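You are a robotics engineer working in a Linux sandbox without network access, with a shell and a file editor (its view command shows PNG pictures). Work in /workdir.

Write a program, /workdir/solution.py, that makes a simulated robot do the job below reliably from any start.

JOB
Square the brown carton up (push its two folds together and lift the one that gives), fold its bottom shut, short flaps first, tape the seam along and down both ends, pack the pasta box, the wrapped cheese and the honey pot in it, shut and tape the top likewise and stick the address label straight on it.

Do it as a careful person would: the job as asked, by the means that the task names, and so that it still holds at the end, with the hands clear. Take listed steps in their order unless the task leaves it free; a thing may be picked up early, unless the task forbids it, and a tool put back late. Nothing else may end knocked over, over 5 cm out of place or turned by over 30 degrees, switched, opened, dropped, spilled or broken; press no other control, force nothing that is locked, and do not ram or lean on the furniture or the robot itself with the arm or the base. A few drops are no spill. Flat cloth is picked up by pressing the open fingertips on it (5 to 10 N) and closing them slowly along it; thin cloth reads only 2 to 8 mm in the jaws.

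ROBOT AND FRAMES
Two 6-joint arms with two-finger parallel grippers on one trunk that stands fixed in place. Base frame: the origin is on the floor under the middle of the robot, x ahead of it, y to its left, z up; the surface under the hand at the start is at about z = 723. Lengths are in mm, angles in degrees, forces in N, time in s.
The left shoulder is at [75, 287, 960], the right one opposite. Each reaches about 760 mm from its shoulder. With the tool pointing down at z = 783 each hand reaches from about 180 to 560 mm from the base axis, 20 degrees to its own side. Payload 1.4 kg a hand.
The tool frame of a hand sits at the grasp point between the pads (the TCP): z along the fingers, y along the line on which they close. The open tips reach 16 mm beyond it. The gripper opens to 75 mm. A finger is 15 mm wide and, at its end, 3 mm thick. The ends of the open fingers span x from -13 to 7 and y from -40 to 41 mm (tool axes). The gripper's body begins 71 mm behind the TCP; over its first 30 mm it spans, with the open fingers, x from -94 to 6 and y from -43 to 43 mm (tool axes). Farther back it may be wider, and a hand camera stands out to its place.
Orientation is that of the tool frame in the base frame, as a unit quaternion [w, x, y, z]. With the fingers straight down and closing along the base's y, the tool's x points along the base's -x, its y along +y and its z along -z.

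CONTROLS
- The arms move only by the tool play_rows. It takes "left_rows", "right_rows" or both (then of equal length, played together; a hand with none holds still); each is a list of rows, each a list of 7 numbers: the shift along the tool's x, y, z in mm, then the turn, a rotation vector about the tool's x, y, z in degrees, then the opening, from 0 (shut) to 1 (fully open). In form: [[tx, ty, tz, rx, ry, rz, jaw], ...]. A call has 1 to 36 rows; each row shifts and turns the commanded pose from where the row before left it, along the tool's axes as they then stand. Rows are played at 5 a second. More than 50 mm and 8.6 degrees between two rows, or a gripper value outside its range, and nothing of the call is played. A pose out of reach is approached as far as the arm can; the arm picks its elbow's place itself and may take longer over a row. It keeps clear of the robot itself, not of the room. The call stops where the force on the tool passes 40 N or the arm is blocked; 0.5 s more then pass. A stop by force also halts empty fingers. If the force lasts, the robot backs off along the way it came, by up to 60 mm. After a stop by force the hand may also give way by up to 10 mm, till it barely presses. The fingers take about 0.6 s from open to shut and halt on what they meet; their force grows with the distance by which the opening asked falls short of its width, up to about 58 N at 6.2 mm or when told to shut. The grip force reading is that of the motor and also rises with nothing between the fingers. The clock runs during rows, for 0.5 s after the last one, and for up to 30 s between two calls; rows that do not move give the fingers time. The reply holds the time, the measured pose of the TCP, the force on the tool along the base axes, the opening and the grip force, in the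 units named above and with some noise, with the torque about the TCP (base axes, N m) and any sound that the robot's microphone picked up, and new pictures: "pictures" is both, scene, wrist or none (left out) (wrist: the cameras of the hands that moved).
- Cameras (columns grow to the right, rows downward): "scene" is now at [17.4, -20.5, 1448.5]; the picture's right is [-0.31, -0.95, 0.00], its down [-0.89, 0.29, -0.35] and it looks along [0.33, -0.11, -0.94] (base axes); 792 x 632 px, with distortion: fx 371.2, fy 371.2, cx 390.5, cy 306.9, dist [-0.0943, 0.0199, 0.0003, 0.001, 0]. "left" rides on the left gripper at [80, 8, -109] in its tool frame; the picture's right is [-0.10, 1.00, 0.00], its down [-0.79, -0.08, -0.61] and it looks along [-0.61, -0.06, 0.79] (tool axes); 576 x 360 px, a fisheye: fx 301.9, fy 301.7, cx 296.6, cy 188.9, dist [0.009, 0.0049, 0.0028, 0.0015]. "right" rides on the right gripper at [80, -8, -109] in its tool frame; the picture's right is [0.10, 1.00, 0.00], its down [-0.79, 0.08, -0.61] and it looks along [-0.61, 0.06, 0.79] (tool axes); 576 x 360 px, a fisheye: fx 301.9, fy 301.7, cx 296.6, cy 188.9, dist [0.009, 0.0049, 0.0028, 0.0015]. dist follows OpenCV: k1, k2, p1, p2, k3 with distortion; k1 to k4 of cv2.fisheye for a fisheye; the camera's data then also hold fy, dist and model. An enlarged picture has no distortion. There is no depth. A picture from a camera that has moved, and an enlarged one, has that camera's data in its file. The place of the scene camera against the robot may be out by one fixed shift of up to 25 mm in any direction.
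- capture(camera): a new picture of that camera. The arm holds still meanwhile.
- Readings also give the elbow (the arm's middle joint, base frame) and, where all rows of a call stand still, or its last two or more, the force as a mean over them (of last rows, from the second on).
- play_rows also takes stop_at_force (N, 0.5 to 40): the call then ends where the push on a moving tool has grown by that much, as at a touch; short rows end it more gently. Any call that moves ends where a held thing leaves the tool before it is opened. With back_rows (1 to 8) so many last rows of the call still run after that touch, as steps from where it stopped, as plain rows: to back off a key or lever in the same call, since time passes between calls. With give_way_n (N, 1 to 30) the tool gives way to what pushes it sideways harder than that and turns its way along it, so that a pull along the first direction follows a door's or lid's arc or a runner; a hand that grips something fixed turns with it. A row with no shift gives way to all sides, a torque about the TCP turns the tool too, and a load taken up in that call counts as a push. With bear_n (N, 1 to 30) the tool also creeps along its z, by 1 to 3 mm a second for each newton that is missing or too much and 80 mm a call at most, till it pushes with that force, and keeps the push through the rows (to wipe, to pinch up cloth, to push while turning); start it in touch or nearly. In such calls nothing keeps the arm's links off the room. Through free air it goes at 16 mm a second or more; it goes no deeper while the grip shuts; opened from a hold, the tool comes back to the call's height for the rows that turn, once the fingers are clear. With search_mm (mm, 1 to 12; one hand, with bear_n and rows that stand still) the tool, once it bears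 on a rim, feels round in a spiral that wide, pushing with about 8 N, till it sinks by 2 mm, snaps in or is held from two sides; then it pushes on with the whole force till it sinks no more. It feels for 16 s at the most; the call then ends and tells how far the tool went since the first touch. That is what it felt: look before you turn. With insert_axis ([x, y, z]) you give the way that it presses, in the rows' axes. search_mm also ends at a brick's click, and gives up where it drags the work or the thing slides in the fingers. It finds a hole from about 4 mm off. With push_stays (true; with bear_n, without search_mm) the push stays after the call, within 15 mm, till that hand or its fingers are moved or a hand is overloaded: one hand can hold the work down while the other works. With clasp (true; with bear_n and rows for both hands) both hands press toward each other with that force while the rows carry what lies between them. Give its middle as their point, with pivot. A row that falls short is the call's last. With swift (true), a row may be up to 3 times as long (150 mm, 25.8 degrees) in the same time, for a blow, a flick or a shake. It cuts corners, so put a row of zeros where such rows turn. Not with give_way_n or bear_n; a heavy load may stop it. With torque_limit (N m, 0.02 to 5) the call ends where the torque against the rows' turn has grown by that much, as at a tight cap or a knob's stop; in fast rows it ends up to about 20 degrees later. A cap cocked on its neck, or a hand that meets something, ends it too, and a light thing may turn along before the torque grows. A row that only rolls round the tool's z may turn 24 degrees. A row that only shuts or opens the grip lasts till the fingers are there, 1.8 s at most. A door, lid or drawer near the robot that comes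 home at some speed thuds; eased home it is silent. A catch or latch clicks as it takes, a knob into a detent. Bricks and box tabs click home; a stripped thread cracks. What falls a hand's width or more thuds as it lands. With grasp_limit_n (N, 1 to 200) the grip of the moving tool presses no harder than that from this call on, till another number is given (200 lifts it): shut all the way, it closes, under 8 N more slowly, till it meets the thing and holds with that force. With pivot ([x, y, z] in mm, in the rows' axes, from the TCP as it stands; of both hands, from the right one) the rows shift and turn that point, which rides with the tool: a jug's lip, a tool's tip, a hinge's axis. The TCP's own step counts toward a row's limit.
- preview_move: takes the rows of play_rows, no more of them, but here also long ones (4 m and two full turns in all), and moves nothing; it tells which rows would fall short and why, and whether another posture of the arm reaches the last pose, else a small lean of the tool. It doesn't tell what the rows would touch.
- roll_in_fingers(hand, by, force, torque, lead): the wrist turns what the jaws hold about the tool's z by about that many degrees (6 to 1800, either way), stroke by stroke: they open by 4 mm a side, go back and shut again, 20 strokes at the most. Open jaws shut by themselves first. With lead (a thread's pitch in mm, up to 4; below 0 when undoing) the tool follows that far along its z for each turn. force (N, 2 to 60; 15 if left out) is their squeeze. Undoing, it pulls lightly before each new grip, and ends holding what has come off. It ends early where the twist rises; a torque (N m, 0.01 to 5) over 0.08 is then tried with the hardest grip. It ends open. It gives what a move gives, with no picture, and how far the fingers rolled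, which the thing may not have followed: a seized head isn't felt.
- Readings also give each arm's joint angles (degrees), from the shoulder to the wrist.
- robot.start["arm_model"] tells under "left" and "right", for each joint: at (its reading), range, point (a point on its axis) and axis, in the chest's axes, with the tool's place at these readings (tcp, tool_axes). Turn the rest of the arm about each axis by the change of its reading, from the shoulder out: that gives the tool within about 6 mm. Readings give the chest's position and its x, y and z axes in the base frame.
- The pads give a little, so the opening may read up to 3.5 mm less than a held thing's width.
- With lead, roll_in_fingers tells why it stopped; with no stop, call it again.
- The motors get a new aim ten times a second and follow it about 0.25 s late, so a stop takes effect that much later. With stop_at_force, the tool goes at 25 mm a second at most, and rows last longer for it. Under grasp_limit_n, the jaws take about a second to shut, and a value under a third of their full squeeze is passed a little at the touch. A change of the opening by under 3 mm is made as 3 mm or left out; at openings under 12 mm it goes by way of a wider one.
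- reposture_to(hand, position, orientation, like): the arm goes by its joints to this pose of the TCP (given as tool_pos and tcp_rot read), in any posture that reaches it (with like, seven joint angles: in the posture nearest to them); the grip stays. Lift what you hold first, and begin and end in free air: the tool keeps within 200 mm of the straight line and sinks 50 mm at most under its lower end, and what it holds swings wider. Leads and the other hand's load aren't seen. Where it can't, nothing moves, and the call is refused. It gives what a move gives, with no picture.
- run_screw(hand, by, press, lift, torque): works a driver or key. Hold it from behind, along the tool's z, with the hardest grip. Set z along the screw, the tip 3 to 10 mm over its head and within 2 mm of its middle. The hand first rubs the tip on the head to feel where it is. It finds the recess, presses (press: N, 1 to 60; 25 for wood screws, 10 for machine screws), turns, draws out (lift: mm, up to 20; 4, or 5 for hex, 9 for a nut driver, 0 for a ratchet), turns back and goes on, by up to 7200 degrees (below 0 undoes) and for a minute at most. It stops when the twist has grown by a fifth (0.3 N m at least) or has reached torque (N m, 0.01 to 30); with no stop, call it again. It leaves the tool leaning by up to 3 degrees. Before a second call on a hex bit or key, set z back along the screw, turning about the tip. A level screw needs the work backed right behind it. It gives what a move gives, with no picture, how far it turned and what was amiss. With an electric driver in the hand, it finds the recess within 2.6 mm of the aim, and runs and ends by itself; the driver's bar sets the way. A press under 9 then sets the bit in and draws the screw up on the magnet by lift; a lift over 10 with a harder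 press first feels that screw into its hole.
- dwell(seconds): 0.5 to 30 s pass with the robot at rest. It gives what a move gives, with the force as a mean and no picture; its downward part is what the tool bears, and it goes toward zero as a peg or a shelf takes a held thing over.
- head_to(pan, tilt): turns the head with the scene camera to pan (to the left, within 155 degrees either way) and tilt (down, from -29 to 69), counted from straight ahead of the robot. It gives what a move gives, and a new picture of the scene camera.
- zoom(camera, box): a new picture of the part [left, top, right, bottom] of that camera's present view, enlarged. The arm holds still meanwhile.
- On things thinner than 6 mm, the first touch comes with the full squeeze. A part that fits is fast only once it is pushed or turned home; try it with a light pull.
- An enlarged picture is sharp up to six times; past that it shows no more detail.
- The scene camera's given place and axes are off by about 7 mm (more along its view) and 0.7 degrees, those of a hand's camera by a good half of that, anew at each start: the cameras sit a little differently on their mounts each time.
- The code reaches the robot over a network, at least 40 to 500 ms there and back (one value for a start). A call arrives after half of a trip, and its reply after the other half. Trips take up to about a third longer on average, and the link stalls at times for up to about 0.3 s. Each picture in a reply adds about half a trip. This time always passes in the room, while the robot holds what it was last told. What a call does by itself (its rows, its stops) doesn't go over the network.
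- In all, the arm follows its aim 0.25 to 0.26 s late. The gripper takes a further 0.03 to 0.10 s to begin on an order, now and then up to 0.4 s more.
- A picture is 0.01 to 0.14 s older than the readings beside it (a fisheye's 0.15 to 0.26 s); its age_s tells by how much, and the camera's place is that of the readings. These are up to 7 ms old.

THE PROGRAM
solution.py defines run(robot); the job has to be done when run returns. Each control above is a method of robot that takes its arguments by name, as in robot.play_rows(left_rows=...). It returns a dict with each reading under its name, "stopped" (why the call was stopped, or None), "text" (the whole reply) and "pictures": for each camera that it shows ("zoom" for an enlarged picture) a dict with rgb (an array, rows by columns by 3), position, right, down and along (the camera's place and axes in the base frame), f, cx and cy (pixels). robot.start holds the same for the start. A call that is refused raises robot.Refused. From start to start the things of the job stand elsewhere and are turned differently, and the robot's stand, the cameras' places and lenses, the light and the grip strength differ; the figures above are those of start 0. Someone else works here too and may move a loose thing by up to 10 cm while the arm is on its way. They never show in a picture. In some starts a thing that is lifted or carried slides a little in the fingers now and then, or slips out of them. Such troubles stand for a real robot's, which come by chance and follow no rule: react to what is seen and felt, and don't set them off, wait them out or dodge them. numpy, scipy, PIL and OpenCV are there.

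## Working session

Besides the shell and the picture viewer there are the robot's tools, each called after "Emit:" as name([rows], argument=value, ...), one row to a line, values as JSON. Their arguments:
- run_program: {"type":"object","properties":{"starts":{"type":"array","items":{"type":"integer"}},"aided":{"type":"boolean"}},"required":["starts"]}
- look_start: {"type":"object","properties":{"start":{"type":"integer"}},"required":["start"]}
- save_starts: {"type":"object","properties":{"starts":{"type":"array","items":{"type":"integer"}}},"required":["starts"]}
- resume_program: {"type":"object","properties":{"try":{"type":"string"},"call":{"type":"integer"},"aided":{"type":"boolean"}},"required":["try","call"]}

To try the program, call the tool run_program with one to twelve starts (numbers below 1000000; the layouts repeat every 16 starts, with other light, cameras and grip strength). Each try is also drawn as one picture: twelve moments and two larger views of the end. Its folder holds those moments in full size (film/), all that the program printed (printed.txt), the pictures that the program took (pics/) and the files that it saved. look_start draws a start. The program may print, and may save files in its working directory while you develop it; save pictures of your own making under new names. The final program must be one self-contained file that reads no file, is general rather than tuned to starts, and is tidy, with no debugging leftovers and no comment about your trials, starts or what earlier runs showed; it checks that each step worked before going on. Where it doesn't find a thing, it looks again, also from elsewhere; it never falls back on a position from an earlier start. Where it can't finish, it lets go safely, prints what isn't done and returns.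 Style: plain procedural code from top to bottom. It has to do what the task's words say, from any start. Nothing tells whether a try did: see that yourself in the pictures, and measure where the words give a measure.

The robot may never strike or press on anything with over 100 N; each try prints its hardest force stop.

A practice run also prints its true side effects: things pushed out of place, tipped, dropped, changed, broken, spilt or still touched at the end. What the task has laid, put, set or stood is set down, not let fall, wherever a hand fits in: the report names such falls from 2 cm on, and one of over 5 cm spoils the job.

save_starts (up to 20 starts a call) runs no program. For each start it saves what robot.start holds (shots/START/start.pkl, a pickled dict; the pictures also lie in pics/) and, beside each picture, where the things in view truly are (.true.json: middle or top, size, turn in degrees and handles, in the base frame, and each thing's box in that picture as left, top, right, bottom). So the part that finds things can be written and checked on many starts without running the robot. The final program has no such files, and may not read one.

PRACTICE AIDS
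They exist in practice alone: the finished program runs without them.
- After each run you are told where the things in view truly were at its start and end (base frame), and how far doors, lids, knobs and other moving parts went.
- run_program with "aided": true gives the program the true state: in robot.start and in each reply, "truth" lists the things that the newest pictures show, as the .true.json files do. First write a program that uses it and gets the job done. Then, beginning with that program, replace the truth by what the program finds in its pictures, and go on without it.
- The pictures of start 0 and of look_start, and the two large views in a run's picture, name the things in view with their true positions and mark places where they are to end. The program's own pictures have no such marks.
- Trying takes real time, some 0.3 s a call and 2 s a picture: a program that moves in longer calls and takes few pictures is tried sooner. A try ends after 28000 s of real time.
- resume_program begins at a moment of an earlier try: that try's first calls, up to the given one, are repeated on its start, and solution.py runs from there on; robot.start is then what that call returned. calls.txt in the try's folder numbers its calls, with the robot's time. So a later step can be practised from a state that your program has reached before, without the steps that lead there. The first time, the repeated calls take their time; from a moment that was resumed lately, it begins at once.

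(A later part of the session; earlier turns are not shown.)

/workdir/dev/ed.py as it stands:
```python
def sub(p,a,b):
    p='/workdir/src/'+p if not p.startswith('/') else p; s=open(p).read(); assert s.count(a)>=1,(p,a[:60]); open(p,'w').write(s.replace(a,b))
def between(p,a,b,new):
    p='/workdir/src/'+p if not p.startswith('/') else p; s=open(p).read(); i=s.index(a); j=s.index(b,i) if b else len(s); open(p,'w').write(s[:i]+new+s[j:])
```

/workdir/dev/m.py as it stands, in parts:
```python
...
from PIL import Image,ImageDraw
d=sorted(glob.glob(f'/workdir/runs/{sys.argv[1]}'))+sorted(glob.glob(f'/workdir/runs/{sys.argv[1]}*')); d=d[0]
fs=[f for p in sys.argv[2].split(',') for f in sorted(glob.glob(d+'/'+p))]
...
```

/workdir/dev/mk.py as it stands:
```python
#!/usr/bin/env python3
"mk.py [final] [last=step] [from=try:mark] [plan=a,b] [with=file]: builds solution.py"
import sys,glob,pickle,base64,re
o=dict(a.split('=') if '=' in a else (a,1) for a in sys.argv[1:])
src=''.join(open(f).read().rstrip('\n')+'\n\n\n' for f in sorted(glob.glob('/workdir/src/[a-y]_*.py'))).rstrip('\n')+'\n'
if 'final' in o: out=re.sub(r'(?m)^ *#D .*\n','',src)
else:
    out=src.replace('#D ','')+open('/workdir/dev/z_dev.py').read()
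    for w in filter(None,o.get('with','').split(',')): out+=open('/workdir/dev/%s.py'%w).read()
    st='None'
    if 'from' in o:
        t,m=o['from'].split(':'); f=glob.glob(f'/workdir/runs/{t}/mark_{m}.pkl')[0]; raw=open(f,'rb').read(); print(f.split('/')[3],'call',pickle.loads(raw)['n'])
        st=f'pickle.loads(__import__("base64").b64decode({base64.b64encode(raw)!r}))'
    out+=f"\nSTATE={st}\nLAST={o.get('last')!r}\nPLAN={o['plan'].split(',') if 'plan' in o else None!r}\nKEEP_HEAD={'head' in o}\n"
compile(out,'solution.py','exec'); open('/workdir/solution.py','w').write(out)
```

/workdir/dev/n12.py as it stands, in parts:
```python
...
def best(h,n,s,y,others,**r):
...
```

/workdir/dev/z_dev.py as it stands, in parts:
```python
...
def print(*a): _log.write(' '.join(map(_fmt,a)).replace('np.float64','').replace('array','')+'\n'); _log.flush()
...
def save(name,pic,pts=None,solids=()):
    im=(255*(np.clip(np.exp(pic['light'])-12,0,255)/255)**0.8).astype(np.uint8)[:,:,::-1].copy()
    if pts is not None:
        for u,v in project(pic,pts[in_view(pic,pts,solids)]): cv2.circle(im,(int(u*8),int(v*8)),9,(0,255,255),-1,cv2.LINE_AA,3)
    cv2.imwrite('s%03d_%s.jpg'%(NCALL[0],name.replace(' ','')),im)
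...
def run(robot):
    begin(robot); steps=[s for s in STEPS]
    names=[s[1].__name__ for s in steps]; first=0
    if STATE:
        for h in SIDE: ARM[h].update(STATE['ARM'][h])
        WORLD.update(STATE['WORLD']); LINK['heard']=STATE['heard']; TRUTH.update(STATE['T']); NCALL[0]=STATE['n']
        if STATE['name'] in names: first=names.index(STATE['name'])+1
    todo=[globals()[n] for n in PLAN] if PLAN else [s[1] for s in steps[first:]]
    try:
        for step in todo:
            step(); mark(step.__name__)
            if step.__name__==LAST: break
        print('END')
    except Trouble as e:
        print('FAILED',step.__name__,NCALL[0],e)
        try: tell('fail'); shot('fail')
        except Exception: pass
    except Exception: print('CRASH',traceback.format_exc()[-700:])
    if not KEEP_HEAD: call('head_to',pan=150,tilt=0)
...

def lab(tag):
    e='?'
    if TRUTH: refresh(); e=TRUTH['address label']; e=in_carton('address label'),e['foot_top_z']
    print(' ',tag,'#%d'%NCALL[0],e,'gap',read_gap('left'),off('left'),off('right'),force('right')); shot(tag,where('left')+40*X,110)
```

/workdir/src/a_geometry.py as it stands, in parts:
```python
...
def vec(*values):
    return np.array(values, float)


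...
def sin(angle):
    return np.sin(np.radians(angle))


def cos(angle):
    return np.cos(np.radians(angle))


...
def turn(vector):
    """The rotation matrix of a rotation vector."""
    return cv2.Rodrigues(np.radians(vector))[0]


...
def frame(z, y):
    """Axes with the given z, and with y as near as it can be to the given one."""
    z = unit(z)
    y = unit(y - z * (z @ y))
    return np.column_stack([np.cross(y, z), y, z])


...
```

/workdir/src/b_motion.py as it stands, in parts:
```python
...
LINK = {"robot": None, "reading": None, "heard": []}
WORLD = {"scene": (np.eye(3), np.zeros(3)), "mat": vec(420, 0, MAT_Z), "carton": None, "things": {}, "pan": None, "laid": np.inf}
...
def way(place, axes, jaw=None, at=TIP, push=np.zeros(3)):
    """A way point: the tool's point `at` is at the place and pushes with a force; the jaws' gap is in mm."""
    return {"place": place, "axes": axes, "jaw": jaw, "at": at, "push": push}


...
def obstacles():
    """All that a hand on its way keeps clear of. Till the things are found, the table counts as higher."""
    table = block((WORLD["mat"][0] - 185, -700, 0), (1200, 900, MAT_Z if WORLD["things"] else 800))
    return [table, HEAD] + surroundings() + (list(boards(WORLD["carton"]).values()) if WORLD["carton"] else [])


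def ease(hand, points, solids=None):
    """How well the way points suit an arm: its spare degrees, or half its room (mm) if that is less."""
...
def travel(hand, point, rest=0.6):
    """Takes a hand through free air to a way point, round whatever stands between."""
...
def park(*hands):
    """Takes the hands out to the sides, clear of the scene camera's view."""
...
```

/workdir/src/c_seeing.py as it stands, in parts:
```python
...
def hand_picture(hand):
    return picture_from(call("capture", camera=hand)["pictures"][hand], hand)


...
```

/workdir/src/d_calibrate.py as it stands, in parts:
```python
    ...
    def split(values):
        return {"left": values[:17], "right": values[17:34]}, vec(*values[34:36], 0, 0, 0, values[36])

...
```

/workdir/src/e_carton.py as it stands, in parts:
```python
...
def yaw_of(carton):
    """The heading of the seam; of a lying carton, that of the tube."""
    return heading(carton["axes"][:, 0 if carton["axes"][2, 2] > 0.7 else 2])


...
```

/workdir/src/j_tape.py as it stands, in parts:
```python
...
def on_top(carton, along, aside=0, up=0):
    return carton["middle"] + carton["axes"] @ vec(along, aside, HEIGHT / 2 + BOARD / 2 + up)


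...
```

View /workdir/pics/m.png

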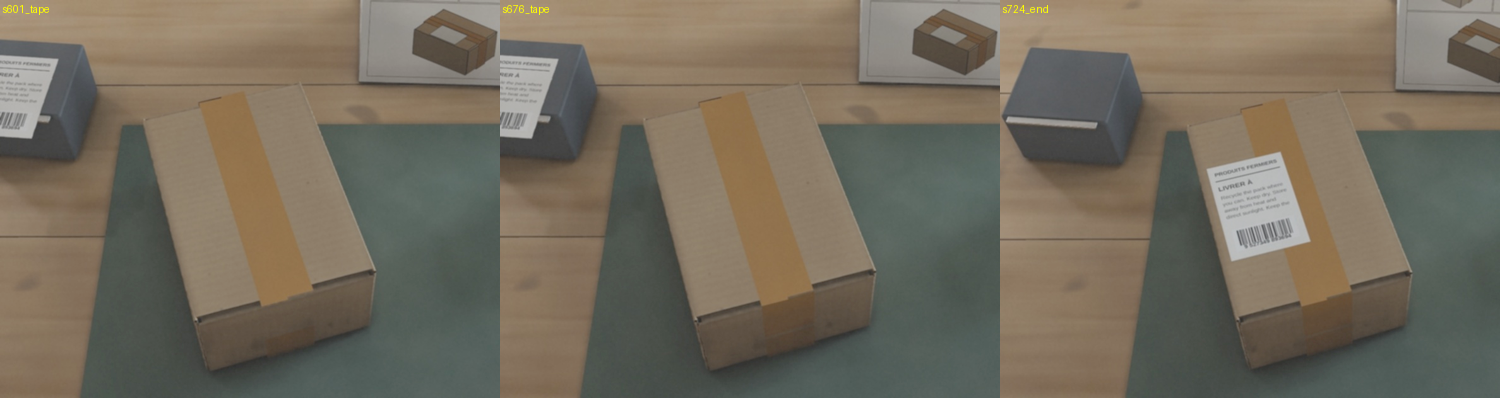

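```bash
cd /workdir && cat > dev/sum.py <<'E'
#!/usr/bin/env python3
"sum.py run: one compact report a start"
import sys,glob,re
for d in sorted(glob.glob(f'/workdir/runs/{sys.argv[1]}*'),key=lambda d:int(d.split('start')[1])):
    try: L=open(d+'/log.txt').read().split('\n')
    except OSError: continue
    o=[]
    for l in L:
        s=l.strip()
        if l.startswith('MARK'): w=s.split(); o.append('%s:%s'%(''.join(p[:2] for p in w[1].split('_')),w[2]))
        elif l.startswith(('FAILED','CRASH','END','RETRY','Not done')) or 'Error' in l: o.append('\n    '+s[:150])
        elif s.startswith(('TEXT','REFUSED')) and not re.fullmatch(r'TEXT \d+ heard: (snap|rip|click)(, (snap|rip|click))*',s): o.append('['+re.sub(r'\s+',' ',s[5:])[:70]+']')
        elif s.startswith('tape '): v=list(map(int,s.split()[1:])); o.append('<%s|%s>'%(''.join('#' if x>5 else '.' for x in v[:12]),''.join('#' if x>5 else '.' for x in v[12:])))
        elif s.startswith('stuck'): o.append('{'+s[6:]+'}')
    print(d.split('/')[-1],*o)
E
python3 - <<'E'
exec(open('/workdir/dev/ed.py').read())
sub('/workdir/dev/z_dev.py',"def lab(tag):","""def far_end():
    c=WORLD['carton']; P=on_top(c,124,0,-25); best=None
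    for d in (150,120):
      for az in (30,45,60):
        for el in (20,35,50):
          for sp in range(-180,180,30):
            v=turn(Z*(yaw_of(c)+az))@vec(cos(el),0,sin(el))
            for tilt in (0,25):
              w=way(P+v*d,frame(-v,Z)@turn(Z*sp)@turn(Y*(38-tilt)),0,vec(80,8,-109)); e=ease('left',[w],obstacles())
              if e>6 and (best is None or (cos(az)*cos(el),e)>best[0]): best=((cos(az)*cos(el),e),w)
    if best: travel('left',best[1],rest=1); save('far',hand_picture('left')); park()
def lab(tag):""")
sub('/workdir/dev/z_dev.py',"        print('END')\n","        print('END')\n        if step is stick_label: far_end()\n")
E
python3 dev/mk.py
```

```text
(no output)
```

Emit:
run_program(starts=[0,3,5,9], aided=true)

```text
start 0: the program ran to its end; ended at 875 s after 459 calls; force stops 0; side effects: none; picture: runs/094_start0/film.png
truly, at the start (base frame, mm): pasta box middle [340.0, 210.0, 750.0], turned -87.0 degrees; brown carton inside top [310.0, -35.0, 806.0], turned -90.0 degrees; wrapped cheese middle [230.0, 200.0, 740.0], turned -147.0 degrees; honey pot middle [317.0, -559.0, 751.0], turned -86.0 degrees; address label middle [480.0, 200.0, 795.0], turned -90.0 degrees; brown carton back wall middle [355.0, -195.0, 734.0], turned to 178.0 degrees (shut 90.0, open 0.0); brown carton back bottom flap middle [264.0, -195.0, 734.0], turned to 0.0 degrees (shut 90.0, open 0.0); brown carton front bottom flap middle [264.0, -35.0, 725.0], turned to 0.0 degrees (shut 90.0, open 0.0); brown carton left wall middle [355.0, 5.0, 731.0], turned to 2.0 degrees (shut 90.0, open 0.0); brown carton left bottom flap middle [268.0, 5.0, 731.0], turned to 0.0 degrees (shut 90.0, open 0.0); brown carton back top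 flap middle [446.0, -195.0, 734.0], turned to 0.0 degrees (shut 90.0, open 0.0); brown carton front top flap middle [446.0, -35.0, 725.0], turned to 0.0 degrees (shut 90.0, open 0.0); brown carton left top flap middle [442.0, 5.0, 731.0], turned to 0.0 degrees (shut 90.0, open 0.0); label feeder middle [506.0, 200.0, 757.0], turned -90.0 degrees; red tape gun middle [358.0, -420.0, 749.0], turned 0.0 degrees
truly, at the end (base frame, mm): brown carton middle [528.0, 77.0, 854.0], turned -133.0 degrees; pasta box middle [340.0, 210.0, 750.0], turned -87.0 degrees; brown carton inside top [589.0, 21.0, 898.0], turned -133.0 degrees; wrapped cheese middle [230.0, 200.0, 740.0], turned -147.0 degrees; address label middle [480.0, 200.0, 795.0], turned -90.0 degrees; brown carton right bottom flap middle [533.0, -40.0, 891.0], turned to 102.1 degrees (shut 90.0, open 0.0); brown carton right wall middle [505.0, -69.0, 853.0], turned to 89.3 degrees (shut 90.0, open 0.0); brown carton front bottom flap middle [559.0, 49.0, 904.0], turned to 90.9 degrees (shut 90.0, open 0.0); brown carton back bottom flap middle [618.0, -9.0, 902.0], turned to 90.9 degrees (shut 90.0, open 0.0); brown carton right top flap middle [504.0, -68.0, 766.0], turned to 0.1 degrees (shut 90.0, open 0.0); brown carton back wall middle [647.0, -36.0, 851.0], turned to 90.7 degrees (shut 90.0, open 0.0); brown carton front top flap middle [528.0, 78.0, 763.0], turned to 1.0 degrees (shut 90.0, open 0.0); brown carton left bottom flap middle [644.0, 80.0, 891.0], turned to 102.3 degrees (shut 90.0, open 0.0); carton leaflet middle [649.0, -426.0, 853.0], turned -90.0 degrees; brown carton back top flap middle [646.0, -35.0, 760.0], turned to -0.0 degrees (shut 90.0, open 0.0); brown carton left wall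 middle [671.0, 110.0, 853.0], turned to 89.3 degrees (shut 90.0, open 0.0)
truly, parts that move: brown carton back wall turns from 90 (shut) to 0 (open) degrees: 178 at the start, 45 to 178 on the way, 90.7 at the end; brown carton back bottom flap turns from 90 (shut) to 0 (open) degrees: 0 at the start, -4.8 to 91.2 on the way, 90.9 at the end; brown carton front bottom flap turns from 90 (shut) to 0 (open) degrees: 0 at the start, 0 to 90.9 on the way, 90.9 at the end; brown carton left wall turns from 90 (shut) to 0 (open) degrees: 2 at the start, 2 to 135 on the way, 89.3 at the end; brown carton left bottom flap turns from 90 (shut) to 0 (open) degrees: 0 at the start, 0 to 166.3 on the way, 102.3 at the end; brown carton back top flap turns from 90 (shut) to 0 (open) degrees: 0 at the start, -0.3 to 6.4 on the way, -0 at the end; brown carton front top flap turns from 90 (shut) to 0 (open) degrees: 0 at the start, -3.9 to 5.3 on the way, 1 at the end; brown carton left top flap turns from 90 (shut) to 0 (open) degrees: 0 at the start, 0 to 0 on the way, -0 at the end

start 3: the program ran to its end; ended at 471 s after 218 calls; force stops 0; side effects: none; picture: runs/094_start3/film.png
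truly, at the start (base frame, mm): pasta box middle [571.0, 416.0, 750.0], turned 106.0 degrees; brown carton inside top [462.0, 145.0, 806.0], turned -100.0 degrees; wrapped cheese middle [368.0, 443.0, 740.0], turned 52.0 degrees; honey pot middle [415.0, -389.0, 751.0], turned -172.0 degrees; address label middle [760.0, 306.0, 795.0], turned -84.0 degrees; brown carton back bottom flap middle [388.0, -4.0, 734.0], turned to 0.0 degrees (shut 90.0, open 0.0); brown carton left bottom flap middle [428.0, 192.0, 731.0], turned to 0.0 degrees (shut 90.0, open 0.0); brown carton back wall middle [478.0, -20.0, 734.0], turned to 178.0 degrees (shut 90.0, open 0.0); brown carton front bottom flap middle [417.0, 153.0, 725.0], turned to 0.0 degrees (shut 90.0, open 0.0); brown carton left wall middle [514.0, 176.0, 731.0], turned to 2.0 degrees (shut 90.0, open 0.0); brown carton back top flap middle [568.0, -37.0, 734.0], turned to 0.0 degrees (shut 90.0, open 0.0); red tape gun middle [524.0, -251.0, 749.0], turned -4.0 degrees; brown carton front top flap middle [596.0, 121.0, 725.0], turned to 0.0 degrees (shut 90.0, open 0.0); brown carton left top flap middle [600.0, 161.0, 731.0], turned to 0.0 degrees (shut 90.0, open 0.0)
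truly, at the end (base frame, mm): brown carton middle [365.0, 7.0, 854.0], turned -90.0 degrees; pasta box middle [571.0, 416.0, 750.0], turned 106.0 degrees; brown carton inside top [447.0, 7.0, 899.0], turned -90.0 degrees; wrapped cheese middle [368.0, 443.0, 740.0], turned 52.0 degrees; honey pot middle [415.0, -389.0, 751.0], turned -172.0 degrees; address label middle [760.0, 306.0, 795.0], turned -84.0 degrees; red tape gun middle [524.0, -254.0, 749.0], turned -6.0 degrees; brown carton left wall middle [447.0, 128.0, 854.0], turned to 89.1 degrees (shut 90.0, open 0.0); brown carton left bottom flap middle [447.0, 103.0, 933.0], turned to 38.0 degrees (shut 90.0, open 0.0); brown carton right wall middle [446.0, -116.0, 854.0], turned to 89.1 degrees (shut 90.0, open 0.0); brown carton right bottom flap middle [446.0, -91.0, 933.0], turned to 37.9 degrees (shut 90.0, open 0.0)
truly, parts that move: brown carton back bottom flap turns from 90 (shut) to 0 (open) degrees: 0 at the start, -4.6 to 0.6 on the way, 0.1 at the end; brown carton left bottom flap turns from 90 (shut) to 0 (open) degrees: 0 at the start, 0 to 70.1 on the way, 38 at the end; brown carton back wall turns from 90 (shut) to 0 (open) degrees: 178 at the start, 45 to 178 on the way, 90.9 at the end; brown carton front bottom flap turns from 90 (shut) to 0 (open) degrees: 0 at the start, 0 to 0 on the way, 0 at the end; brown carton left wall turns from 90 (shut) to 0 (open) degrees: 2 at the start, 2 to 135 on the way, 89.1 at the end; brown carton back top flap turns from 90 (shut) to 0 (open) degrees: 0 at the start, 0 to 2.6 on the way, 2.6 at the end; brown carton front top flap turns from 90 (shut) to 0 (open) degrees: 0 at the start, -0.4 to 1.4 on the way, -0.4 at the end; brown carton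 left top flap turns from 90 (shut) to 0 (open) degrees: 0 at the start, 0 to 0 on the way, 0 at the end

start 5: the program ran to its end; ended at 686 s after 312 calls; force stops 0; side effects: parcel gun is still touched; picture: runs/094_start5/film.png
truly, at the start (base frame, mm): brown carton middle [347.0, 25.0, 725.0], turned -69.0 degrees; pasta box middle [386.0, 386.0, 750.0], turned -60.0 degrees; brown carton inside top [306.0, 9.0, 806.0], turned -69.0 degrees; wrapped cheese middle [281.0, 316.0, 740.0], turned -72.0 degrees; honey pot middle [280.0, -481.0, 751.0], turned 53.0 degrees; address label middle [569.0, 312.0, 795.0], turned -81.0 degrees; brown carton front bottom flap middle [262.0, -8.0, 725.0], turned to 0.0 degrees (shut 90.0, open 0.0); brown carton left bottom flap middle [251.0, 30.0, 731.0], turned to 0.0 degrees (shut 90.0, open 0.0); brown carton back bottom flap middle [321.0, -157.0, 734.0], turned to 0.0 degrees (shut 90.0, open 0.0); brown carton left top flap middle [414.0, 94.0, 731.0], turned to 0.0 degrees (shut 90.0, open 0.0); brown carton left wall middle [333.0, 62.0, 731.0], turned to 2.0 degrees (shut 90.0, open 0.0); brown carton back wall middle [406.0, -124.0, 734.0], turned to 178.0 degrees (shut 90.0, open 0.0); brown carton front top flap middle [432.0, 58.0, 725.0], turned to 0.0 degrees (shut 90.0, open 0.0); brown carton back top flap middle [491.0, -90.0, 734.0], turned to 0.0 degrees (shut 90.0, open 0.0); label feeder middle [595.0, 316.0, 757.0], turned -81.0 degrees; red tape gun middle [411.0, -343.0, 749.0], turned -4.0 degrees
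truly, at the end (base frame, mm): brown carton middle [516.0, 133.0, 854.0], turned -156.0 degrees; pasta box middle [386.0, 386.0, 750.0], turned -60.0 degrees; brown carton inside top [549.0, 58.0, 899.0], turned -156.0 degrees; wrapped cheese middle [281.0, 316.0, 740.0], turned -72.0 degrees; honey pot middle [280.0, -481.0, 751.0], turned 53.0 degrees; address label middle [569.0, 312.0, 795.0], turned -81.0 degrees; red tape gun middle [349.0, -349.0, 754.0], turned 3.0 degrees; label feeder middle [595.0, 316.0, 757.0], turned -81.0 degrees; brown carton right top flap middle [434.0, 8.0, 767.0], turned to 0.0 degrees (shut 90.0, open 0.0); brown carton right wall middle [434.0, 8.0, 854.0], turned to 87.5 degrees (shut 90.0, open 0.0); carton leaflet middle [734.0, -264.0, 853.0], turned -85.0 degrees; brown carton back top flap middle [575.0, -18.0, 763.0], turned to 1.9 degrees (shut 90.0, open 0.0); brown carton right bottom flap middle [471.0, 22.0, 893.0], turned to 102.0 degrees (shut 90.0, open 0.0)
truly, parts that move: brown carton front bottom flap turns from 90 (shut) to 0 (open) degrees: 0 at the start, 0 to 90.7 on the way, 90.6 at the end; brown carton left bottom flap turns from 90 (shut) to 0 (open) degrees: 0 at the start, -1.2 to 166.1 on the way, 101.3 at the end; brown carton back bottom flap turns from 90 (shut) to 0 (open) degrees: 0 at the start, -6.5 to 90.8 on the way, 90.5 at the end; brown carton left top flap turns from 90 (shut) to 0 (open) degrees: 0 at the start, 0 to 0 on the way, -0 at the end; brown carton left wall turns from 90 (shut) to 0 (open) degrees: 2 at the start, 2 to 135 on the way, 87.5 at the end; brown carton back wall turns from 90 (shut) to 0 (open) degrees: 178 at the start, 45 to 178 on the way, 92.5 at the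 end; brown carton front top flap turns from 90 (shut) to 0 (open) degrees: 0 at the start, -4.2 to 9.8 on the way, 1.8 at the end; brown carton back top flap turns from 90 (shut) to 0 (open) degrees: 0 at the start, -1.8 to 5.9 on the way, 1.9 at the end

start 9: the program ran to its end; ended at 308 s after 130 calls; force stops 0; side effects: none; picture: runs/094_start9/film.png
truly, at the start (base frame, mm): brown carton middle [466.0, 163.0, 725.0], turned -81.0 degrees; pasta box middle [534.0, 461.0, 750.0], turned 21.0 degrees; brown carton inside top [422.0, 156.0, 806.0], turned -81.0 degrees; wrapped cheese middle [392.0, 469.0, 740.0], turned 20.0 degrees; honey pot middle [387.0, -392.0, 751.0], turned -165.0 degrees; address label middle [647.0, 389.0, 795.0], turned -94.0 degrees; brown carton back bottom flap middle [401.0, -10.0, 734.0], turned to 0.0 degrees (shut 90.0, open 0.0); brown carton front bottom flap middle [376.0, 148.0, 725.0], turned to 0.0 degrees (shut 90.0, open 0.0); brown carton left bottom flap middle [373.0, 188.0, 731.0], turned to 0.0 degrees (shut 90.0, open 0.0); brown carton back wall middle [492.0, 5.0, 734.0], turned to 178.0 degrees (shut 90.0, open 0.0); brown carton left wall middle [459.0, 202.0, 731.0], turned to 2.0 degrees (shut 90.0, open 0.0); brown carton left top flap middle [546.0, 217.0, 731.0], turned to 0.0 degrees (shut 90.0, open 0.0); brown carton back top flap middle [582.0, 20.0, 734.0], turned to 0.0 degrees (shut 90.0, open 0.0); brown carton front top flap middle [556.0, 178.0, 725.0], turned to 0.0 degrees (shut 90.0, open 0.0); red tape gun middle [528.0, -228.0, 749.0], turned 1.0 degrees; label feeder middle [673.0, 388.0, 757.0], turned -94.0 degrees
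truly, at the end (base frame, mm): brown carton middle [411.0, -7.0, 854.0], turned -91.0 degrees; pasta box middle [534.0, 461.0, 750.0], turned 21.0 degrees; brown carton inside top [493.0, -9.0, 899.0], turned -91.0 degrees; wrapped cheese middle [392.0, 469.0, 740.0], turned 20.0 degrees; address label middle [647.0, 389.0, 795.0], turned -94.0 degrees; brown carton left bottom flap middle [496.0, 117.0, 942.0], turned to -0.0 degrees (shut 90.0, open 0.0); brown carton right bottom flap middle [489.0, -127.0, 942.0], turned to -0.0 degrees (shut 90.0, open 0.0); brown carton left wall middle [496.0, 117.0, 854.0], turned to 93.0 degrees (shut 90.0, open 0.0); brown carton front bottom flap middle [411.0, -7.0, 946.0], turned to 0.1 degrees (shut 90.0, open 0.0); brown carton back bottom flap middle [573.0, -3.0, 946.0], turned to 1.3 degrees (shut 90.0, open 0.0); brown carton right wall middle [490.0, -127.0, 854.0], turned to 93.0 degrees (shut 90.0, open 0.0); brown carton back wall middle [575.0, -3.0, 854.0], turned to 87.0 degrees (shut 90.0, open 0.0); brown carton left top flap middle [496.0, 117.0, 767.0], turned to 0.0 degrees (shut 90.0, open 0.0); brown carton right top flap middle [490.0, -127.0, 767.0], turned to 0.1 degrees (shut 90.0, open 0.0); brown carton front top flap middle [415.0, -7.0, 763.0], turned to 6.2 degrees (shut 90.0, open 0.0); red tape gun middle [528.0, -228.0, 749.0], turned 1.0 degrees
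truly, parts that move: brown carton back bottom flap turns from 90 (shut) to 0 (open) degrees: 0 at the start, -1.2 to 10.2 on the way, 1.3 at the end; brown carton front bottom flap turns from 90 (shut) to 0 (open) degrees: 0 at the start, 0 to 0.1 on the way, 0.1 at the end; brown carton left bottom flap turns from 90 (shut) to 0 (open) degrees: 0 at the start, 0 to 0 on the way, -0 at the end; brown carton back wall turns from 90 (shut) to 0 (open) degrees: 178 at the start, 45 to 178 on the way, 87 at the end; brown carton left wall turns from 90 (shut) to 0 (open) degrees: 2 at the start, 2 to 135 on the way, 93 at the end; brown carton left top flap turns from 90 (shut) to 0 (open) degrees: 0 at the start, 0 to 0 on the way, 0 at the end; brown carton back top flap turns from 90 (shut) to 0 (open) degrees: 0 at the start, 0 to 1.3 on the way, 1.3 at the end; brown carton front top flap turns from 90 (shut) to 0 (open) degrees: 0 at the start, 0 to 18 on the way, 6.2 at the end
```

```bash
cd /workdir && python3 dev/sum.py 094; sed -n '/MARK square_up/,$p' runs/094_start9/log.txt | cut -c1-170; sed -n '/MARK stand_up/,$p' runs/094_start3/log.txt | cut -c1-170 | head -24
```

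```text
094_start0 ca:52 su:63 squp:98 stup:114 fobo:187 <############|#####.......> <############|#####.......> <############|########....> tabo:454 [456 right hand out of reach, approached as far as the arm can: row 21 ] 
    FAILED turn_over 456 a pose was out of reach
094_start3 ca:52 su:63 squp:157 stup:174 
    FAILED fold_bottom 215 the short flaps do not stay down
094_start5 ca:52 su:63 squp:111 stup:128 fobo:200 [309 right hand out of reach, approached as far as the arm can: row 8 (] 
    FAILED tape_bottom 309 a pose was out of reach
094_start9 ca:52 su:63 squp:106 [113 stopped in row 6 (left hand): the held thing left the tool; the co] stup:125 [127 right hand out of reach, approached as far as the arm can: row 16 ] 
    FAILED fold_bottom 127 a pose was out of reach
MARK square_up 106 t 241
  tumble ('left', (-10.0), 70, 25) 11
  still 0.74 173 [-0.  -0.3  0. ]
  pinch #112 32.4 [ 3.  1. -3.] | [520. -15. 840.] yaw 88 wall 86 B -0 -0 0 -0 T -0 0 0 0
  TEXT 113 stopped in row 6 (left hand): the held thing left the tool; the commanded pose is now the measured one
  carried #119 3.6 [ 1. -2.  1.] | [465.  -7. 858.] yaw 88 wall 91 B -0 -0 0 2 T 0 0 15 0
  carton #124 [486.  -8. 854.] yaw 88 sh -3 [-1. -1.  2. -1.] 0.77 0.78 | [493.  -5. 854.] yaw 88 wall 93 B -0 -0 0 1 T 0 0 6 1
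MARK stand_up 125 t 295
  TEXT 127 right hand out of reach, approached as far as the arm can: row 16 (row 16: joint 4 at its end (1 is at the shoulder); short by 5.0 mm and 0.0 degrees)
FAILED fold_bottom 127 a pose was out of reach
  fail #128 | [493.  -5. 854.] yaw 88 wall 93 B -0 -0 0 1 T 0 0 6 1
MARK stand_up 174 t 355
  still 0.80 170 [-0.  0.  0.]
    fold 8.0 [3. 1. 0.] [ 3. -0.  0.]
    fold 40.0 [-0.  8. -4.] [-0. -9. -5.]
    fold 72.0 [-3. 20. -9.] [ -4. -21.  -9.]
  fold #183 {'left': 0, 'right': 1} 160 | [442.   5. 854.] yaw -90 wall 90 B 70 69 0 0 T 0 0 0 0
  carton #187 [443.   2. 854.] yaw 89 sh 0 [33. 33. -1. -1.] 0.81 0.81 | [444.   5. 854.] yaw -90 wall 90 B 35 34 0 0 T 0 0 0 2
  still 0.81 134 [-0.1  0.   0. ]
    fold 40.0 [-7.  4. -7.] [-6. -5. -5.]
    fold 72.0 [-8. 18. -9.] [ -9. -20.  -9.]
  fold #197 {'left': 0, 'right': 1} 160 | [444.   5. 854.] yaw -90 wall 90 B 70 69 0 0 T 0 0 0 2
  carton #201 [444.   2. 854.] yaw 89 sh 1 [35. 36. -0. -1.] 0.82 0.82 | [446.   5. 854.] yaw 89 wall 89 B 37 36 0 0 T 0 0 -0 2
  still 0.80 134 [ 0.6 -0.1  0. ]
    fold 40.0 [-8.  5. -7.] [-6. -4. -4.]
    fold 72.0 [-9. 19. -9.] [ -9. -19.  -9.]
  fold #211 {'left': 0, 'right': 1} 160 | [446.   6. 854.] yaw -90 wall 89 B 70 71 0 0 T 0 0 -0 2
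  carton #215 [445.   3. 854.] yaw 89 sh 1 [36. 38. -1. -1.] 0.79 0.79 | [447.   6. 854.] yaw -90 wall 89 B 38 38 0 0 T 0 0 -0 3
FAILED fold_bottom 215 the short flaps do not stay down
  fail #216 | [447.   6. 854.] yaw -90 wall 89 B 38 38 0 0 T 0 0 -0 3
```

```bash
cd /workdir && for s in 0 5; do grep -E "^    fold" runs/094_start$s/log.txt | head -6 | tr -s ' ' | tr '\n' ';'; echo; done; sed -n '/MARK fold_bottom/,$p' runs/094_start0/log.txt | grep -vE "saw|shift|inhand" | sed -E 's/ B [0-9 ]+T.*//; s/read \[[^]]*\]//' | tr -s ' ' | cut -c1-110 | sed -n '2,52p'
```

```text
 fold 8.0 [ 0. 2. -1.] [ 1. -1. -1.]; fold 40.0 [-1. 10. -5.] [-2. -9. -5.]; fold 72.0 [ -5. 26. -11.] [ -7. -24. -10.]; fold 40.0 [-3. 4. -5.] [-5. -3. -5.]; fold 72.0 [-4. 18. -8.] [ -7. -17. -7.]; fold 104.0 [-2. 12. -6.] [ -5. -11. -5.];
 fold 8.0 [2. 2. 1.] [ 3. -0. 0.]; fold 40.0 [-0. 9. -3.] [ 0. -8. -4.]; fold 72.0 [-5. 22. -9.] [ -4. -24. -11.]; fold 40.0 [-4. 2. -5.] [-4. -4. -5.]; fold 72.0 [-5. 16. -8.] [ -5. -18. -8.]; fold 104.0 [-4. 11. -6.] [ -3. -14. -5.];
 carton #201 [412. -27. 854.] yaw 12 sh 1 [92. 91. 58. 53.] 0.71 0.71 | [412. -26. 854.] yaw 12 wall 89
 hold #205 [-5. 3. -8.] [-2. 3. 22.] 44.1 | [412. -24. 854.] yaw 12 wall 89
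 track 0.66 76 [2.1 0.1 0. ] -0.4 | [414. -27. 854.] 12 [412. -24. 854.] yaw 12
 wall #216 11 -42.0 18 true [136. 1. -50.] rip 0 0 | [412. -24. 854.] yaw 12 89
 wall #218 11 -32.5 18 true [133. 2. -40.] rip 1 0 | [412. -25. 854.] yaw 12 89
 wall #220 11 -23.0 20 true [134. 2. -38.] rip 2 0 | [412. -25. 854.] yaw 12 89
 wall #222 11 -13.5 20 true [136. 3. -27.] rip 2 0 | [412. -25. 854.] yaw 12 89
 wall #224 11 -4.0 20 true [136. 2. -16.] rip 3 0 | [412. -25. 854.] yaw 12 89
 edge #226 14 true [106. 8. 9.] rip 4 0 | [412. -25. 854.] yaw 12 89
 roll #229 78 18 true [98. 5. 9.] rip 5 0 | [412. -24. 854.] yaw 12 89
 roll #231 55 18 true [72. 2. 10.] rip 6 0 | [412. -24. 854.] yaw 12 89
 roll #235 30 18 true [48. 3. 10.] rip 7 0 | [412. -24. 854.] yaw 12 89
 roll #239 0 18 true [14. 1. 10.] rip 9 0 | [514. -1. 855.] yaw 15 89
 pushed [ 4. -1. 4.] [-12. 7. 4.]
 track 0.58 156 [-5. 1. 0.] 3.3 | [514. -4. 854.] 15 [510. -1. 854.] yaw 15
 roll #244 -25 44.0 true [-17. 1. 10.] rip 10 0 | [510. -1. 854.] yaw 15 89
 roll #246 -60 52.0 true [-56. -0. 8.] rip 11 0 | [510. -1. 854.] yaw 15 89
 roll #248 -74 55 true [-68. -1. 9.] rip 12 0 | [510. -1. 854.] yaw 15 89
 roll #250 -88 55 true [-81. -3. 9.] rip 13 0 | [510. -1. 854.] yaw 15 89
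 hold top [ -5. -0. -12.] [-0. -0. 29.]
 track 0.51 126 [ 1.8 -5.2 0. ] -0.2 | [516. -9. 854.] 15 [511. -5. 854.] yaw 15
 roll #258 -94 55 true [-85. -1. 9.] rip 13 0 | [511. -5. 854.] yaw 15 89
 roll #260 -100 55 true [-92. -1. 9.] rip 13 0 | [511. -5. 854.] yaw 15 89
 roll #262 -106 55 true [-98. -0. 9.] rip 13 0 | [511. -6. 854.] yaw 15 89
 corner #264 -113 true [-109. 5. 8.] rip 14 0 | [512. -7. 854.] yaw 15 89
 corner #266 -118 true [-115. 5. 9.] rip 14 0 | [512. -7. 854.] yaw 15 89
 corner #268 -123 true [-118. 6. 9.] rip 14 0 | [512. -7. 854.] yaw 15 89
 corner #270 -128 true [-130. 5. 3.] rip 14 0 | [512. -7. 854.] yaw 15 89
 corner #272 -133 true [-147. 3. -12.] rip 14 0 | [512. -7. 854.] yaw 15 89
 wall #275 -20 true [-134. 9. -12.] rip 15 0 | [520. 0. 856.] yaw 18 89
 wall #277 -32 true [-134. 13. -18.] rip 16 0 | [520. 0. 856.] yaw 18 89
 wall #279 -44 true [-134. 15. -27.] rip 16 0 | [522. -0. 856.] yaw 19 89
 wall #281 -54 true [-136. 20. -40.] rip 16 0 | [523. -0. 856.] yaw 19 89
 cut #283 44 true [-134. 23. -38.] rip 16 0 | [524. -0. 856.] yaw 20 89
 TEXT 284 heard: snap
 cut #285 38 true [-136. 28. -40.] rip 16 1 | [524. -0. 856.] yaw 20 89
 gun down [ 8. -2. -0.] [ 2. -1. 3.]
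 carton #299 [523. -5. 854.] yaw 20 sh 2 [92. 92. 90. 90.] 0.70 0.70 | [520. -2. 854.] yaw 20 wall 89
 tape 46 43 41 44 45 45 47 47 50 45 43 42 69 65 63 61 46 -0 -0 -0 0 -1 1 2
 carton #314 [524. -5. 854.] yaw 20 sh 2 [92. 92. 90. 90.] 0.71 0.71 | [520. -2. 854.] yaw 20 wall 89
 roll #323 -60.0 52.0 true [-58. -0. 9.] rip 17 1 | [520. -2. 854.] yaw 20 89
 roll #325 -74 55 true [-71. -1. 9.] rip 18 1 | [520. -2. 854.] yaw 20 89
 roll #327 -88 55 true [-86. -2. 9.] rip 19 1 | [520. -2. 854.] yaw 20 89
 hold top [ -5. -1. -12.] [-4. 2. 23.]
 track 0.51 124 [ 2.2 -6. 0. ] -0.1 | [526. -11. 854.] 20 [521. -7. 854.] yaw 20
 roll #335 -94 55 true [-90. -1. 8.] rip 19 1 | [521. -7. 854.] yaw 20 89
 roll #337 -100 55 true [-96. -0. 8.] rip 19 1 | [521. -7. 854.] yaw 20 89
 roll #339 -106 55 true [-101. 1. 8.] rip 20 1 | [521. -7. 854.] yaw 20 89
 roll #341 -112 55 true [-107. 1. 8.] rip 20 1 | [521. -7. 854.] yaw 20 89
 corner #343 -119 true [-115. 5. 9.] rip 20 1 | [521. -7. 854.] yaw 20 89
 corner #345 -124 true [-128. 6. 4.] rip 20 1 | [521. -7. 854.] yaw 20 89
```

```bash
cd /workdir && f(){ sed -n '/MARK fold_bottom/,$p' runs/094_start$1/log.txt | grep -vE "$2" | sed -E 's/ B [0-9 ]+T.*//; s/read \[[^]]*\]//' | tr -s ' ' | cut -c1-150; }; f 0 "saw|shift|inhand|roll" | sed -n '30,70p' | grep -vE "corner #3[34]" | cut -c1-90; echo; f 5 "shift|roll|wall #2[012]|edge" | tail -24
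```

```text
 carton #314 [524. -5. 854.] yaw 20 sh 2 [92. 92. 90. 90.] 0.71 0.71 | [520. -2. 854.] yaw
 hold top [ -5. -1. -12.] [-4. 2. 23.]
 track 0.51 124 [ 2.2 -6. 0. ] -0.1 | [526. -11. 854.] 20 [521. -7. 854.] yaw 20
 wall #350 -20 true [-132. 9. -9.] rip 21 1 | [527. -3. 856.] yaw 23 89
 wall #352 -32 true [-132. 14. -15.] rip 21 1 | [528. -3. 856.] yaw 23 89
 wall #354 -44 true [-131. 19. -25.] rip 21 1 | [528. -3. 856.] yaw 24 89
 wall #356 -54 true [-131. 19. -32.] rip 21 1 | [528. -3. 856.] yaw 24 89
 cut #358 44 true [-126. 28. -29.] rip 21 1 | [540. 2. 855.] yaw 29 89
 cut #360 38 true [-126. 28. -31.] rip 21 1 | [540. 2. 855.] yaw 29 89
 TEXT 361 heard: snap
 cut #362 32 true [-128. 28. -32.] rip 21 2 | [540. 4. 855.] yaw 29 89
 gun down [ 7. -2. 0.] [-1. 1. 5.]
 carton #376 [555. 2. 854.] yaw 30 sh 2 [92. 92. 90. 90.] 0.66 0.66 | [539. 1. 854.] yaw 2
 tape 44 45 44 45 42 42 46 45 48 49 46 45 64 63 63 60 31 -0 -1 1 0 -2 -1 -0
 carton #391 [555. 2. 854.] yaw 30 sh 3 [92. 92. 90. 90.] 0.67 0.67 | [539. 1. 854.] yaw 2
 hold top [ -2. 0. -12.] [ 1. -1. 26.]
 track 0.55 123 [ 2.6 -4.3 0. ] 0.1 | [557. -2. 854.] 30 [551. 1. 854.] yaw 29
 corner #420 -119 true [-111. 2. 11.] rip 26 2 | [551. 1. 854.] yaw 29 89
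 corner #422 -124 true [-117. 4. 11.] rip 26 2 | [551. 1. 854.] yaw 29 89
 corner #424 -129 true [-130. 4. 5.] rip 26 2 | [552. 1. 854.] yaw 29 89
 corner #426 -134 true [-142. 1. -7.] rip 26 2 | [552. 1. 854.] yaw 29 89
 wall #429 -20 true [-132. 6. -18.] rip 27 2 | [556. 4. 855.] yaw 33 89
 wall #431 -32 true [-133. 6. -25.] rip 27 2 | [556. 4. 855.] yaw 33 89
 wall #433 -44 true [-132. 8. -37.] rip 27 2 | [557. 4. 855.] yaw 34 89
 wall #435 -54 true [-132. 9. -45.] rip 28 2 | [557. 4. 855.] yaw 34 89
 cut #437 44 true [-121. 26. -32.] rip 28 2 | [572. 17. 854.] yaw 47 89
 TEXT 438 heard: snap
 cut #439 38 true [-122. 29. -36.] rip 28 3 | [572. 17. 854.] yaw 47 89
 gun down [ 7. -2. 1.] [ 1. -2. 2.]
 carton #452 [592. 18. 854.] yaw 47 sh 1 [92. 92. 90. 90.] 0.69 0.69 | [573. 12. 854.] yaw
 tape 50 45 44 48 45 44 45 46 44 45 44 46 69 65 62 62 59 58 58 9 0 -3 -2 -5
MARK tape_bottom 454 t 862
 TEXT 456 right hand out of reach, approached as far as the arm can: row 21 (row 21: joint
FAILED turn_over 456 a pose was out of reach
 fail #457 | [588. 20. 853.] yaw 47 wall 89

 wall #235 11 -23.0 18 true [135. -6. -25.] rip 1 0 | [398. 25. 854.] yaw 14 88
 wall #237 11 -13.5 18 true [133. -5. -16.] rip 2 0 | [398. 25. 854.] yaw 14 88
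 wall #239 11 -4.0 18 true [133. -6. -6.] rip 2 0 | [398. 25. 854.] yaw 14 88
 pushed [8. 3. 5.] [-12. 6. 1.]
 track 0.58 156 [-1.1 2.6 0. ] 3.5 | [522. 49. 854.] 16 [519. 56. 854.] yaw 16
 hold top [ -6. 0. -13.] [-2. 0. 27.]
 inhand 4.8 0.41 21.8 ('true', ([ 35.2, 2.4, -21.7]), ([-78.1, 19.3, 51.8]))
 track 0.56 124 [ 1.1 -3.2 0. ] -0.2 | [523. 46. 854.] 16 [520. 53. 854.] yaw 16
 corner #279 -113 true [-111. -1. 9.] rip 14 0 | [520. 52. 854.] yaw 16 88
 corner #281 -118 true [-116. 0. 9.] rip 14 0 | [520. 52. 854.] yaw 16 88
 corner #283 -123 true [-120. 0. 9.] rip 14 0 | [520. 52. 854.] yaw 16 88
 corner #285 -128 true [-143. -3. -15.] rip 14 0 | [520. 52. 854.] yaw 16 88
 wall #288 -20 true [-125. 18. 8.] rip 15 0 | [540. 49. 854.] yaw 26 88
 wall #290 -32 true [-129. 24. 4.] rip 15 0 | [540. 51. 854.] yaw 26 88
 wall #292 -44 true [-128. 29. 4.] rip 15 0 | [539. 52. 854.] yaw 26 88
 wall #294 -54 true [-128. 33. 3.] rip 15 0 | [538. 52. 854.] yaw 26 88
 cut #296 44 true [-124. 63. 5.] rip 15 0 | [541. 62. 854.] yaw 25 88
 cut #298 38 true [-124. 66. 5.] rip 15 0 | [541. 65. 854.] yaw 25 88
 cut #300 32 true [-125. 69. 5.] rip 15 0 | [541. 66. 854.] yaw 24 88
 cut #302 26 true [-125. 73. 5.] rip 15 0 | [542. 66. 854.] yaw 24 88
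 TEXT 303 heard: snap
 TEXT 309 right hand out of reach, approached as far as the arm can: row 8 (row 8: the arm would meet the robot's body; short by 9.0 mm and 0.0 degree
FAILED tape_bottom 309 a pose was out of reach
 fail #310 | [546. 57. 854.] yaw 24 wall 88
```

```bash
cd /workdir && grep -rhoE "out of reach.{0,330}" runs/*/log.txt runs/*/printed.txt 2>/dev/null | awk '{print length($0) "\t" $0}' | sort -rn | cut -f2 | sed -E 's/[0-9.]+/N/g' | uniq | head -8 | cut -c1-340; grep -rn "out of reach" --include=*.py . -l | grep -v runs/ | head
```

```text
out of reach, approached as far as the arm can: row N (row N: the arm would meet the other arm; short by N mm and N degrees) | the right forearm leant on something, up to N N
out of reach, approached as far as the arm can: row N (row N: joint N at its end (N is at the shoulder); short by N mm and N degrees) | heard: snap
out of reach, approached as far as the arm can: row N (row N: the arm can't take that pose from this posture; short by N mm and N degrees)
out of reach, approached as far as the arm can: row N (row N: joint N, N at its end (N is at the shoulder); short by N mm and N degrees)
out of reach, approached as far as the arm can: row N (row N: joint N at its end (N is at the shoulder); short by N mm and N degrees)
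out of reach, approached as far as the arm can: row N (row N: the arm would meet the robot's body; short by N mm and N degrees)
out of reach, approached as far as the arm can: row N (row N: the arm would meet the other arm; short by N mm and N degrees)
out of reach
./src/b_motion.py
./src/h_turn.py
./solution.py
./dev/lib.py
```

```bash
cd /workdir && cat > dev/x5.py <<'E'
def reach_test():
    R=LINK['robot']
    def go(rows,tag):
        r=R.play_rows(right_rows=[[*x,0,0,0,1] for x in rows]+[[0,0,0,0,0,0,1]]*4); print(tag,vec(*r['right_tool_pos']),r['clock'],r['stopped'],[l[:260] for l in r['text'].split('\n') if 'reach' in l or 'command' in l])
    go([(0,0,-20)],'up'); go([(0,0,20)],'base')
    go([(0,0,-30)]*6+[(0,0,30)]*6,'there and back in one')
    go([(0,0,0)],'still')
    go([(0,0,-30)]*6,'there'); go([(0,0,30)]*6,'back')
E
python3 dev/mk.py plan=reach_test with=x5 head
```

```text
(no output)
```

Emit:
resume_program(try="094_start9", call=0, aided=true)

```text
refused: call: 1 to 130 in that try
```

Emit:
resume_program(try="094_start9", call=2)

```text
start 9: the program ran to its end; ended at 19 s after 7 calls; force stops 0; side effects: none; picture: runs/095_start9/film.png
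truly, at the start (base frame, mm): brown carton middle [466.0, 163.0, 725.0], turned -81.0 degrees; pasta box middle [534.0, 461.0, 750.0], turned 21.0 degrees; brown carton inside top [422.0, 156.0, 806.0], turned -81.0 degrees; wrapped cheese middle [392.0, 469.0, 740.0], turned 20.0 degrees; honey pot middle [387.0, -392.0, 751.0], turned -165.0 degrees; address label middle [647.0, 389.0, 795.0], turned -94.0 degrees; brown carton back bottom flap middle [401.0, -10.0, 734.0], turned to 0.0 degrees (shut 90.0, open 0.0); brown carton front bottom flap middle [376.0, 148.0, 725.0], turned to 0.0 degrees (shut 90.0, open 0.0); brown carton left bottom flap middle [373.0, 188.0, 731.0], turned to 0.0 degrees (shut 90.0, open 0.0); brown carton back wall middle [492.0, 5.0, 734.0], turned to 178.0 degrees (shut 90.0, open 0.0); brown carton left wall middle [459.0, 202.0, 731.0], turned to 2.0 degrees (shut 90.0, open 0.0); brown carton left top flap middle [546.0, 217.0, 731.0], turned to 0.0 degrees (shut 90.0, open 0.0); brown carton back top flap middle [582.0, 20.0, 734.0], turned to 0.0 degrees (shut 90.0, open 0.0); brown carton front top flap middle [556.0, 178.0, 725.0], turned to 0.0 degrees (shut 90.0, open 0.0); red tape gun middle [528.0, -228.0, 749.0], turned 1.0 degrees; label feeder middle [673.0, 388.0, 757.0], turned -94.0 degrees
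truly, at the end (base frame, mm): brown carton middle [466.0, 163.0, 725.0], turned -81.0 degrees; pasta box middle [534.0, 461.0, 750.0], turned 21.0 degrees; brown carton inside top [422.0, 156.0, 806.0], turned -81.0 degrees; wrapped cheese middle [392.0, 469.0, 740.0], turned 20.0 degrees; honey pot middle [387.0, -392.0, 751.0], turned -165.0 degrees; address label middle [647.0, 389.0, 795.0], turned -94.0 degrees; red tape gun middle [528.0, -228.0, 749.0], turned 1.0 degrees; brown carton left bottom flap middle [373.0, 188.0, 731.0], turned to 0.0 degrees (shut 90.0, open 0.0); brown carton left wall middle [459.0, 202.0, 731.0], turned to 2.0 degrees (shut 90.0, open 0.0)
truly, parts that move: brown carton back bottom flap turns from 90 (shut) to 0 (open) degrees: 0 at the start, 0 to 0 on the way, 0 at the end; brown carton front bottom flap turns from 90 (shut) to 0 (open) degrees: 0 at the start, 0 to 0 on the way, 0 at the end; brown carton left bottom flap turns from 90 (shut) to 0 (open) degrees: 0 at the start, 0 to 0 on the way, 0 at the end; brown carton back wall turns from 90 (shut) to 0 (open) degrees: 178 at the start, 178 to 178 on the way, 178 at the end; brown carton left wall turns from 90 (shut) to 0 (open) degrees: 2 at the start, 2 to 2 on the way, 2 at the end; brown carton left top flap turns from 90 (shut) to 0 (open) degrees: 0 at the start, 0 to 0 on the way, 0 at the end; brown carton back top flap turns from 90 (shut) to 0 (open) degrees: 0 at the start, 0 to 0 on the way, 0 at the end; brown carton front top flap turns from 90 (shut) to 0 (open) degrees: 0 at the start, 0 to 0 on the way, 0 at the end
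```

```bash
cd /workdir && cat runs/095*/log.txt | cut -c1-330
```

```text
up [ 325.8 -515.1 1035.6] 9.2 None []
base [ 326.7 -515.3 1016.6] 10.9 None []
there and back in one [ 323.5 -513.1 1059.7] 12.1 None ['right hand out of reach, approached as far as the arm can: row 2 (row 2: joint 4 at its end (1 is at the shoulder); short by 19.0 mm and 0.0 degrees)']
still [ 321.9 -511.7 1059.7] 13.8 None []
there [ 321.5 -511.3 1061.2] 14.8 None ['right hand out of reach, approached as far as the arm can: row 1 (row 1: joint 4 at its end (1 is at the shoulder); short by 28.0 mm and 0.0 degrees)']
back [ 345.9 -530.   888. ] 17.6 None []
MARK reach_test 1 t 19
END
```

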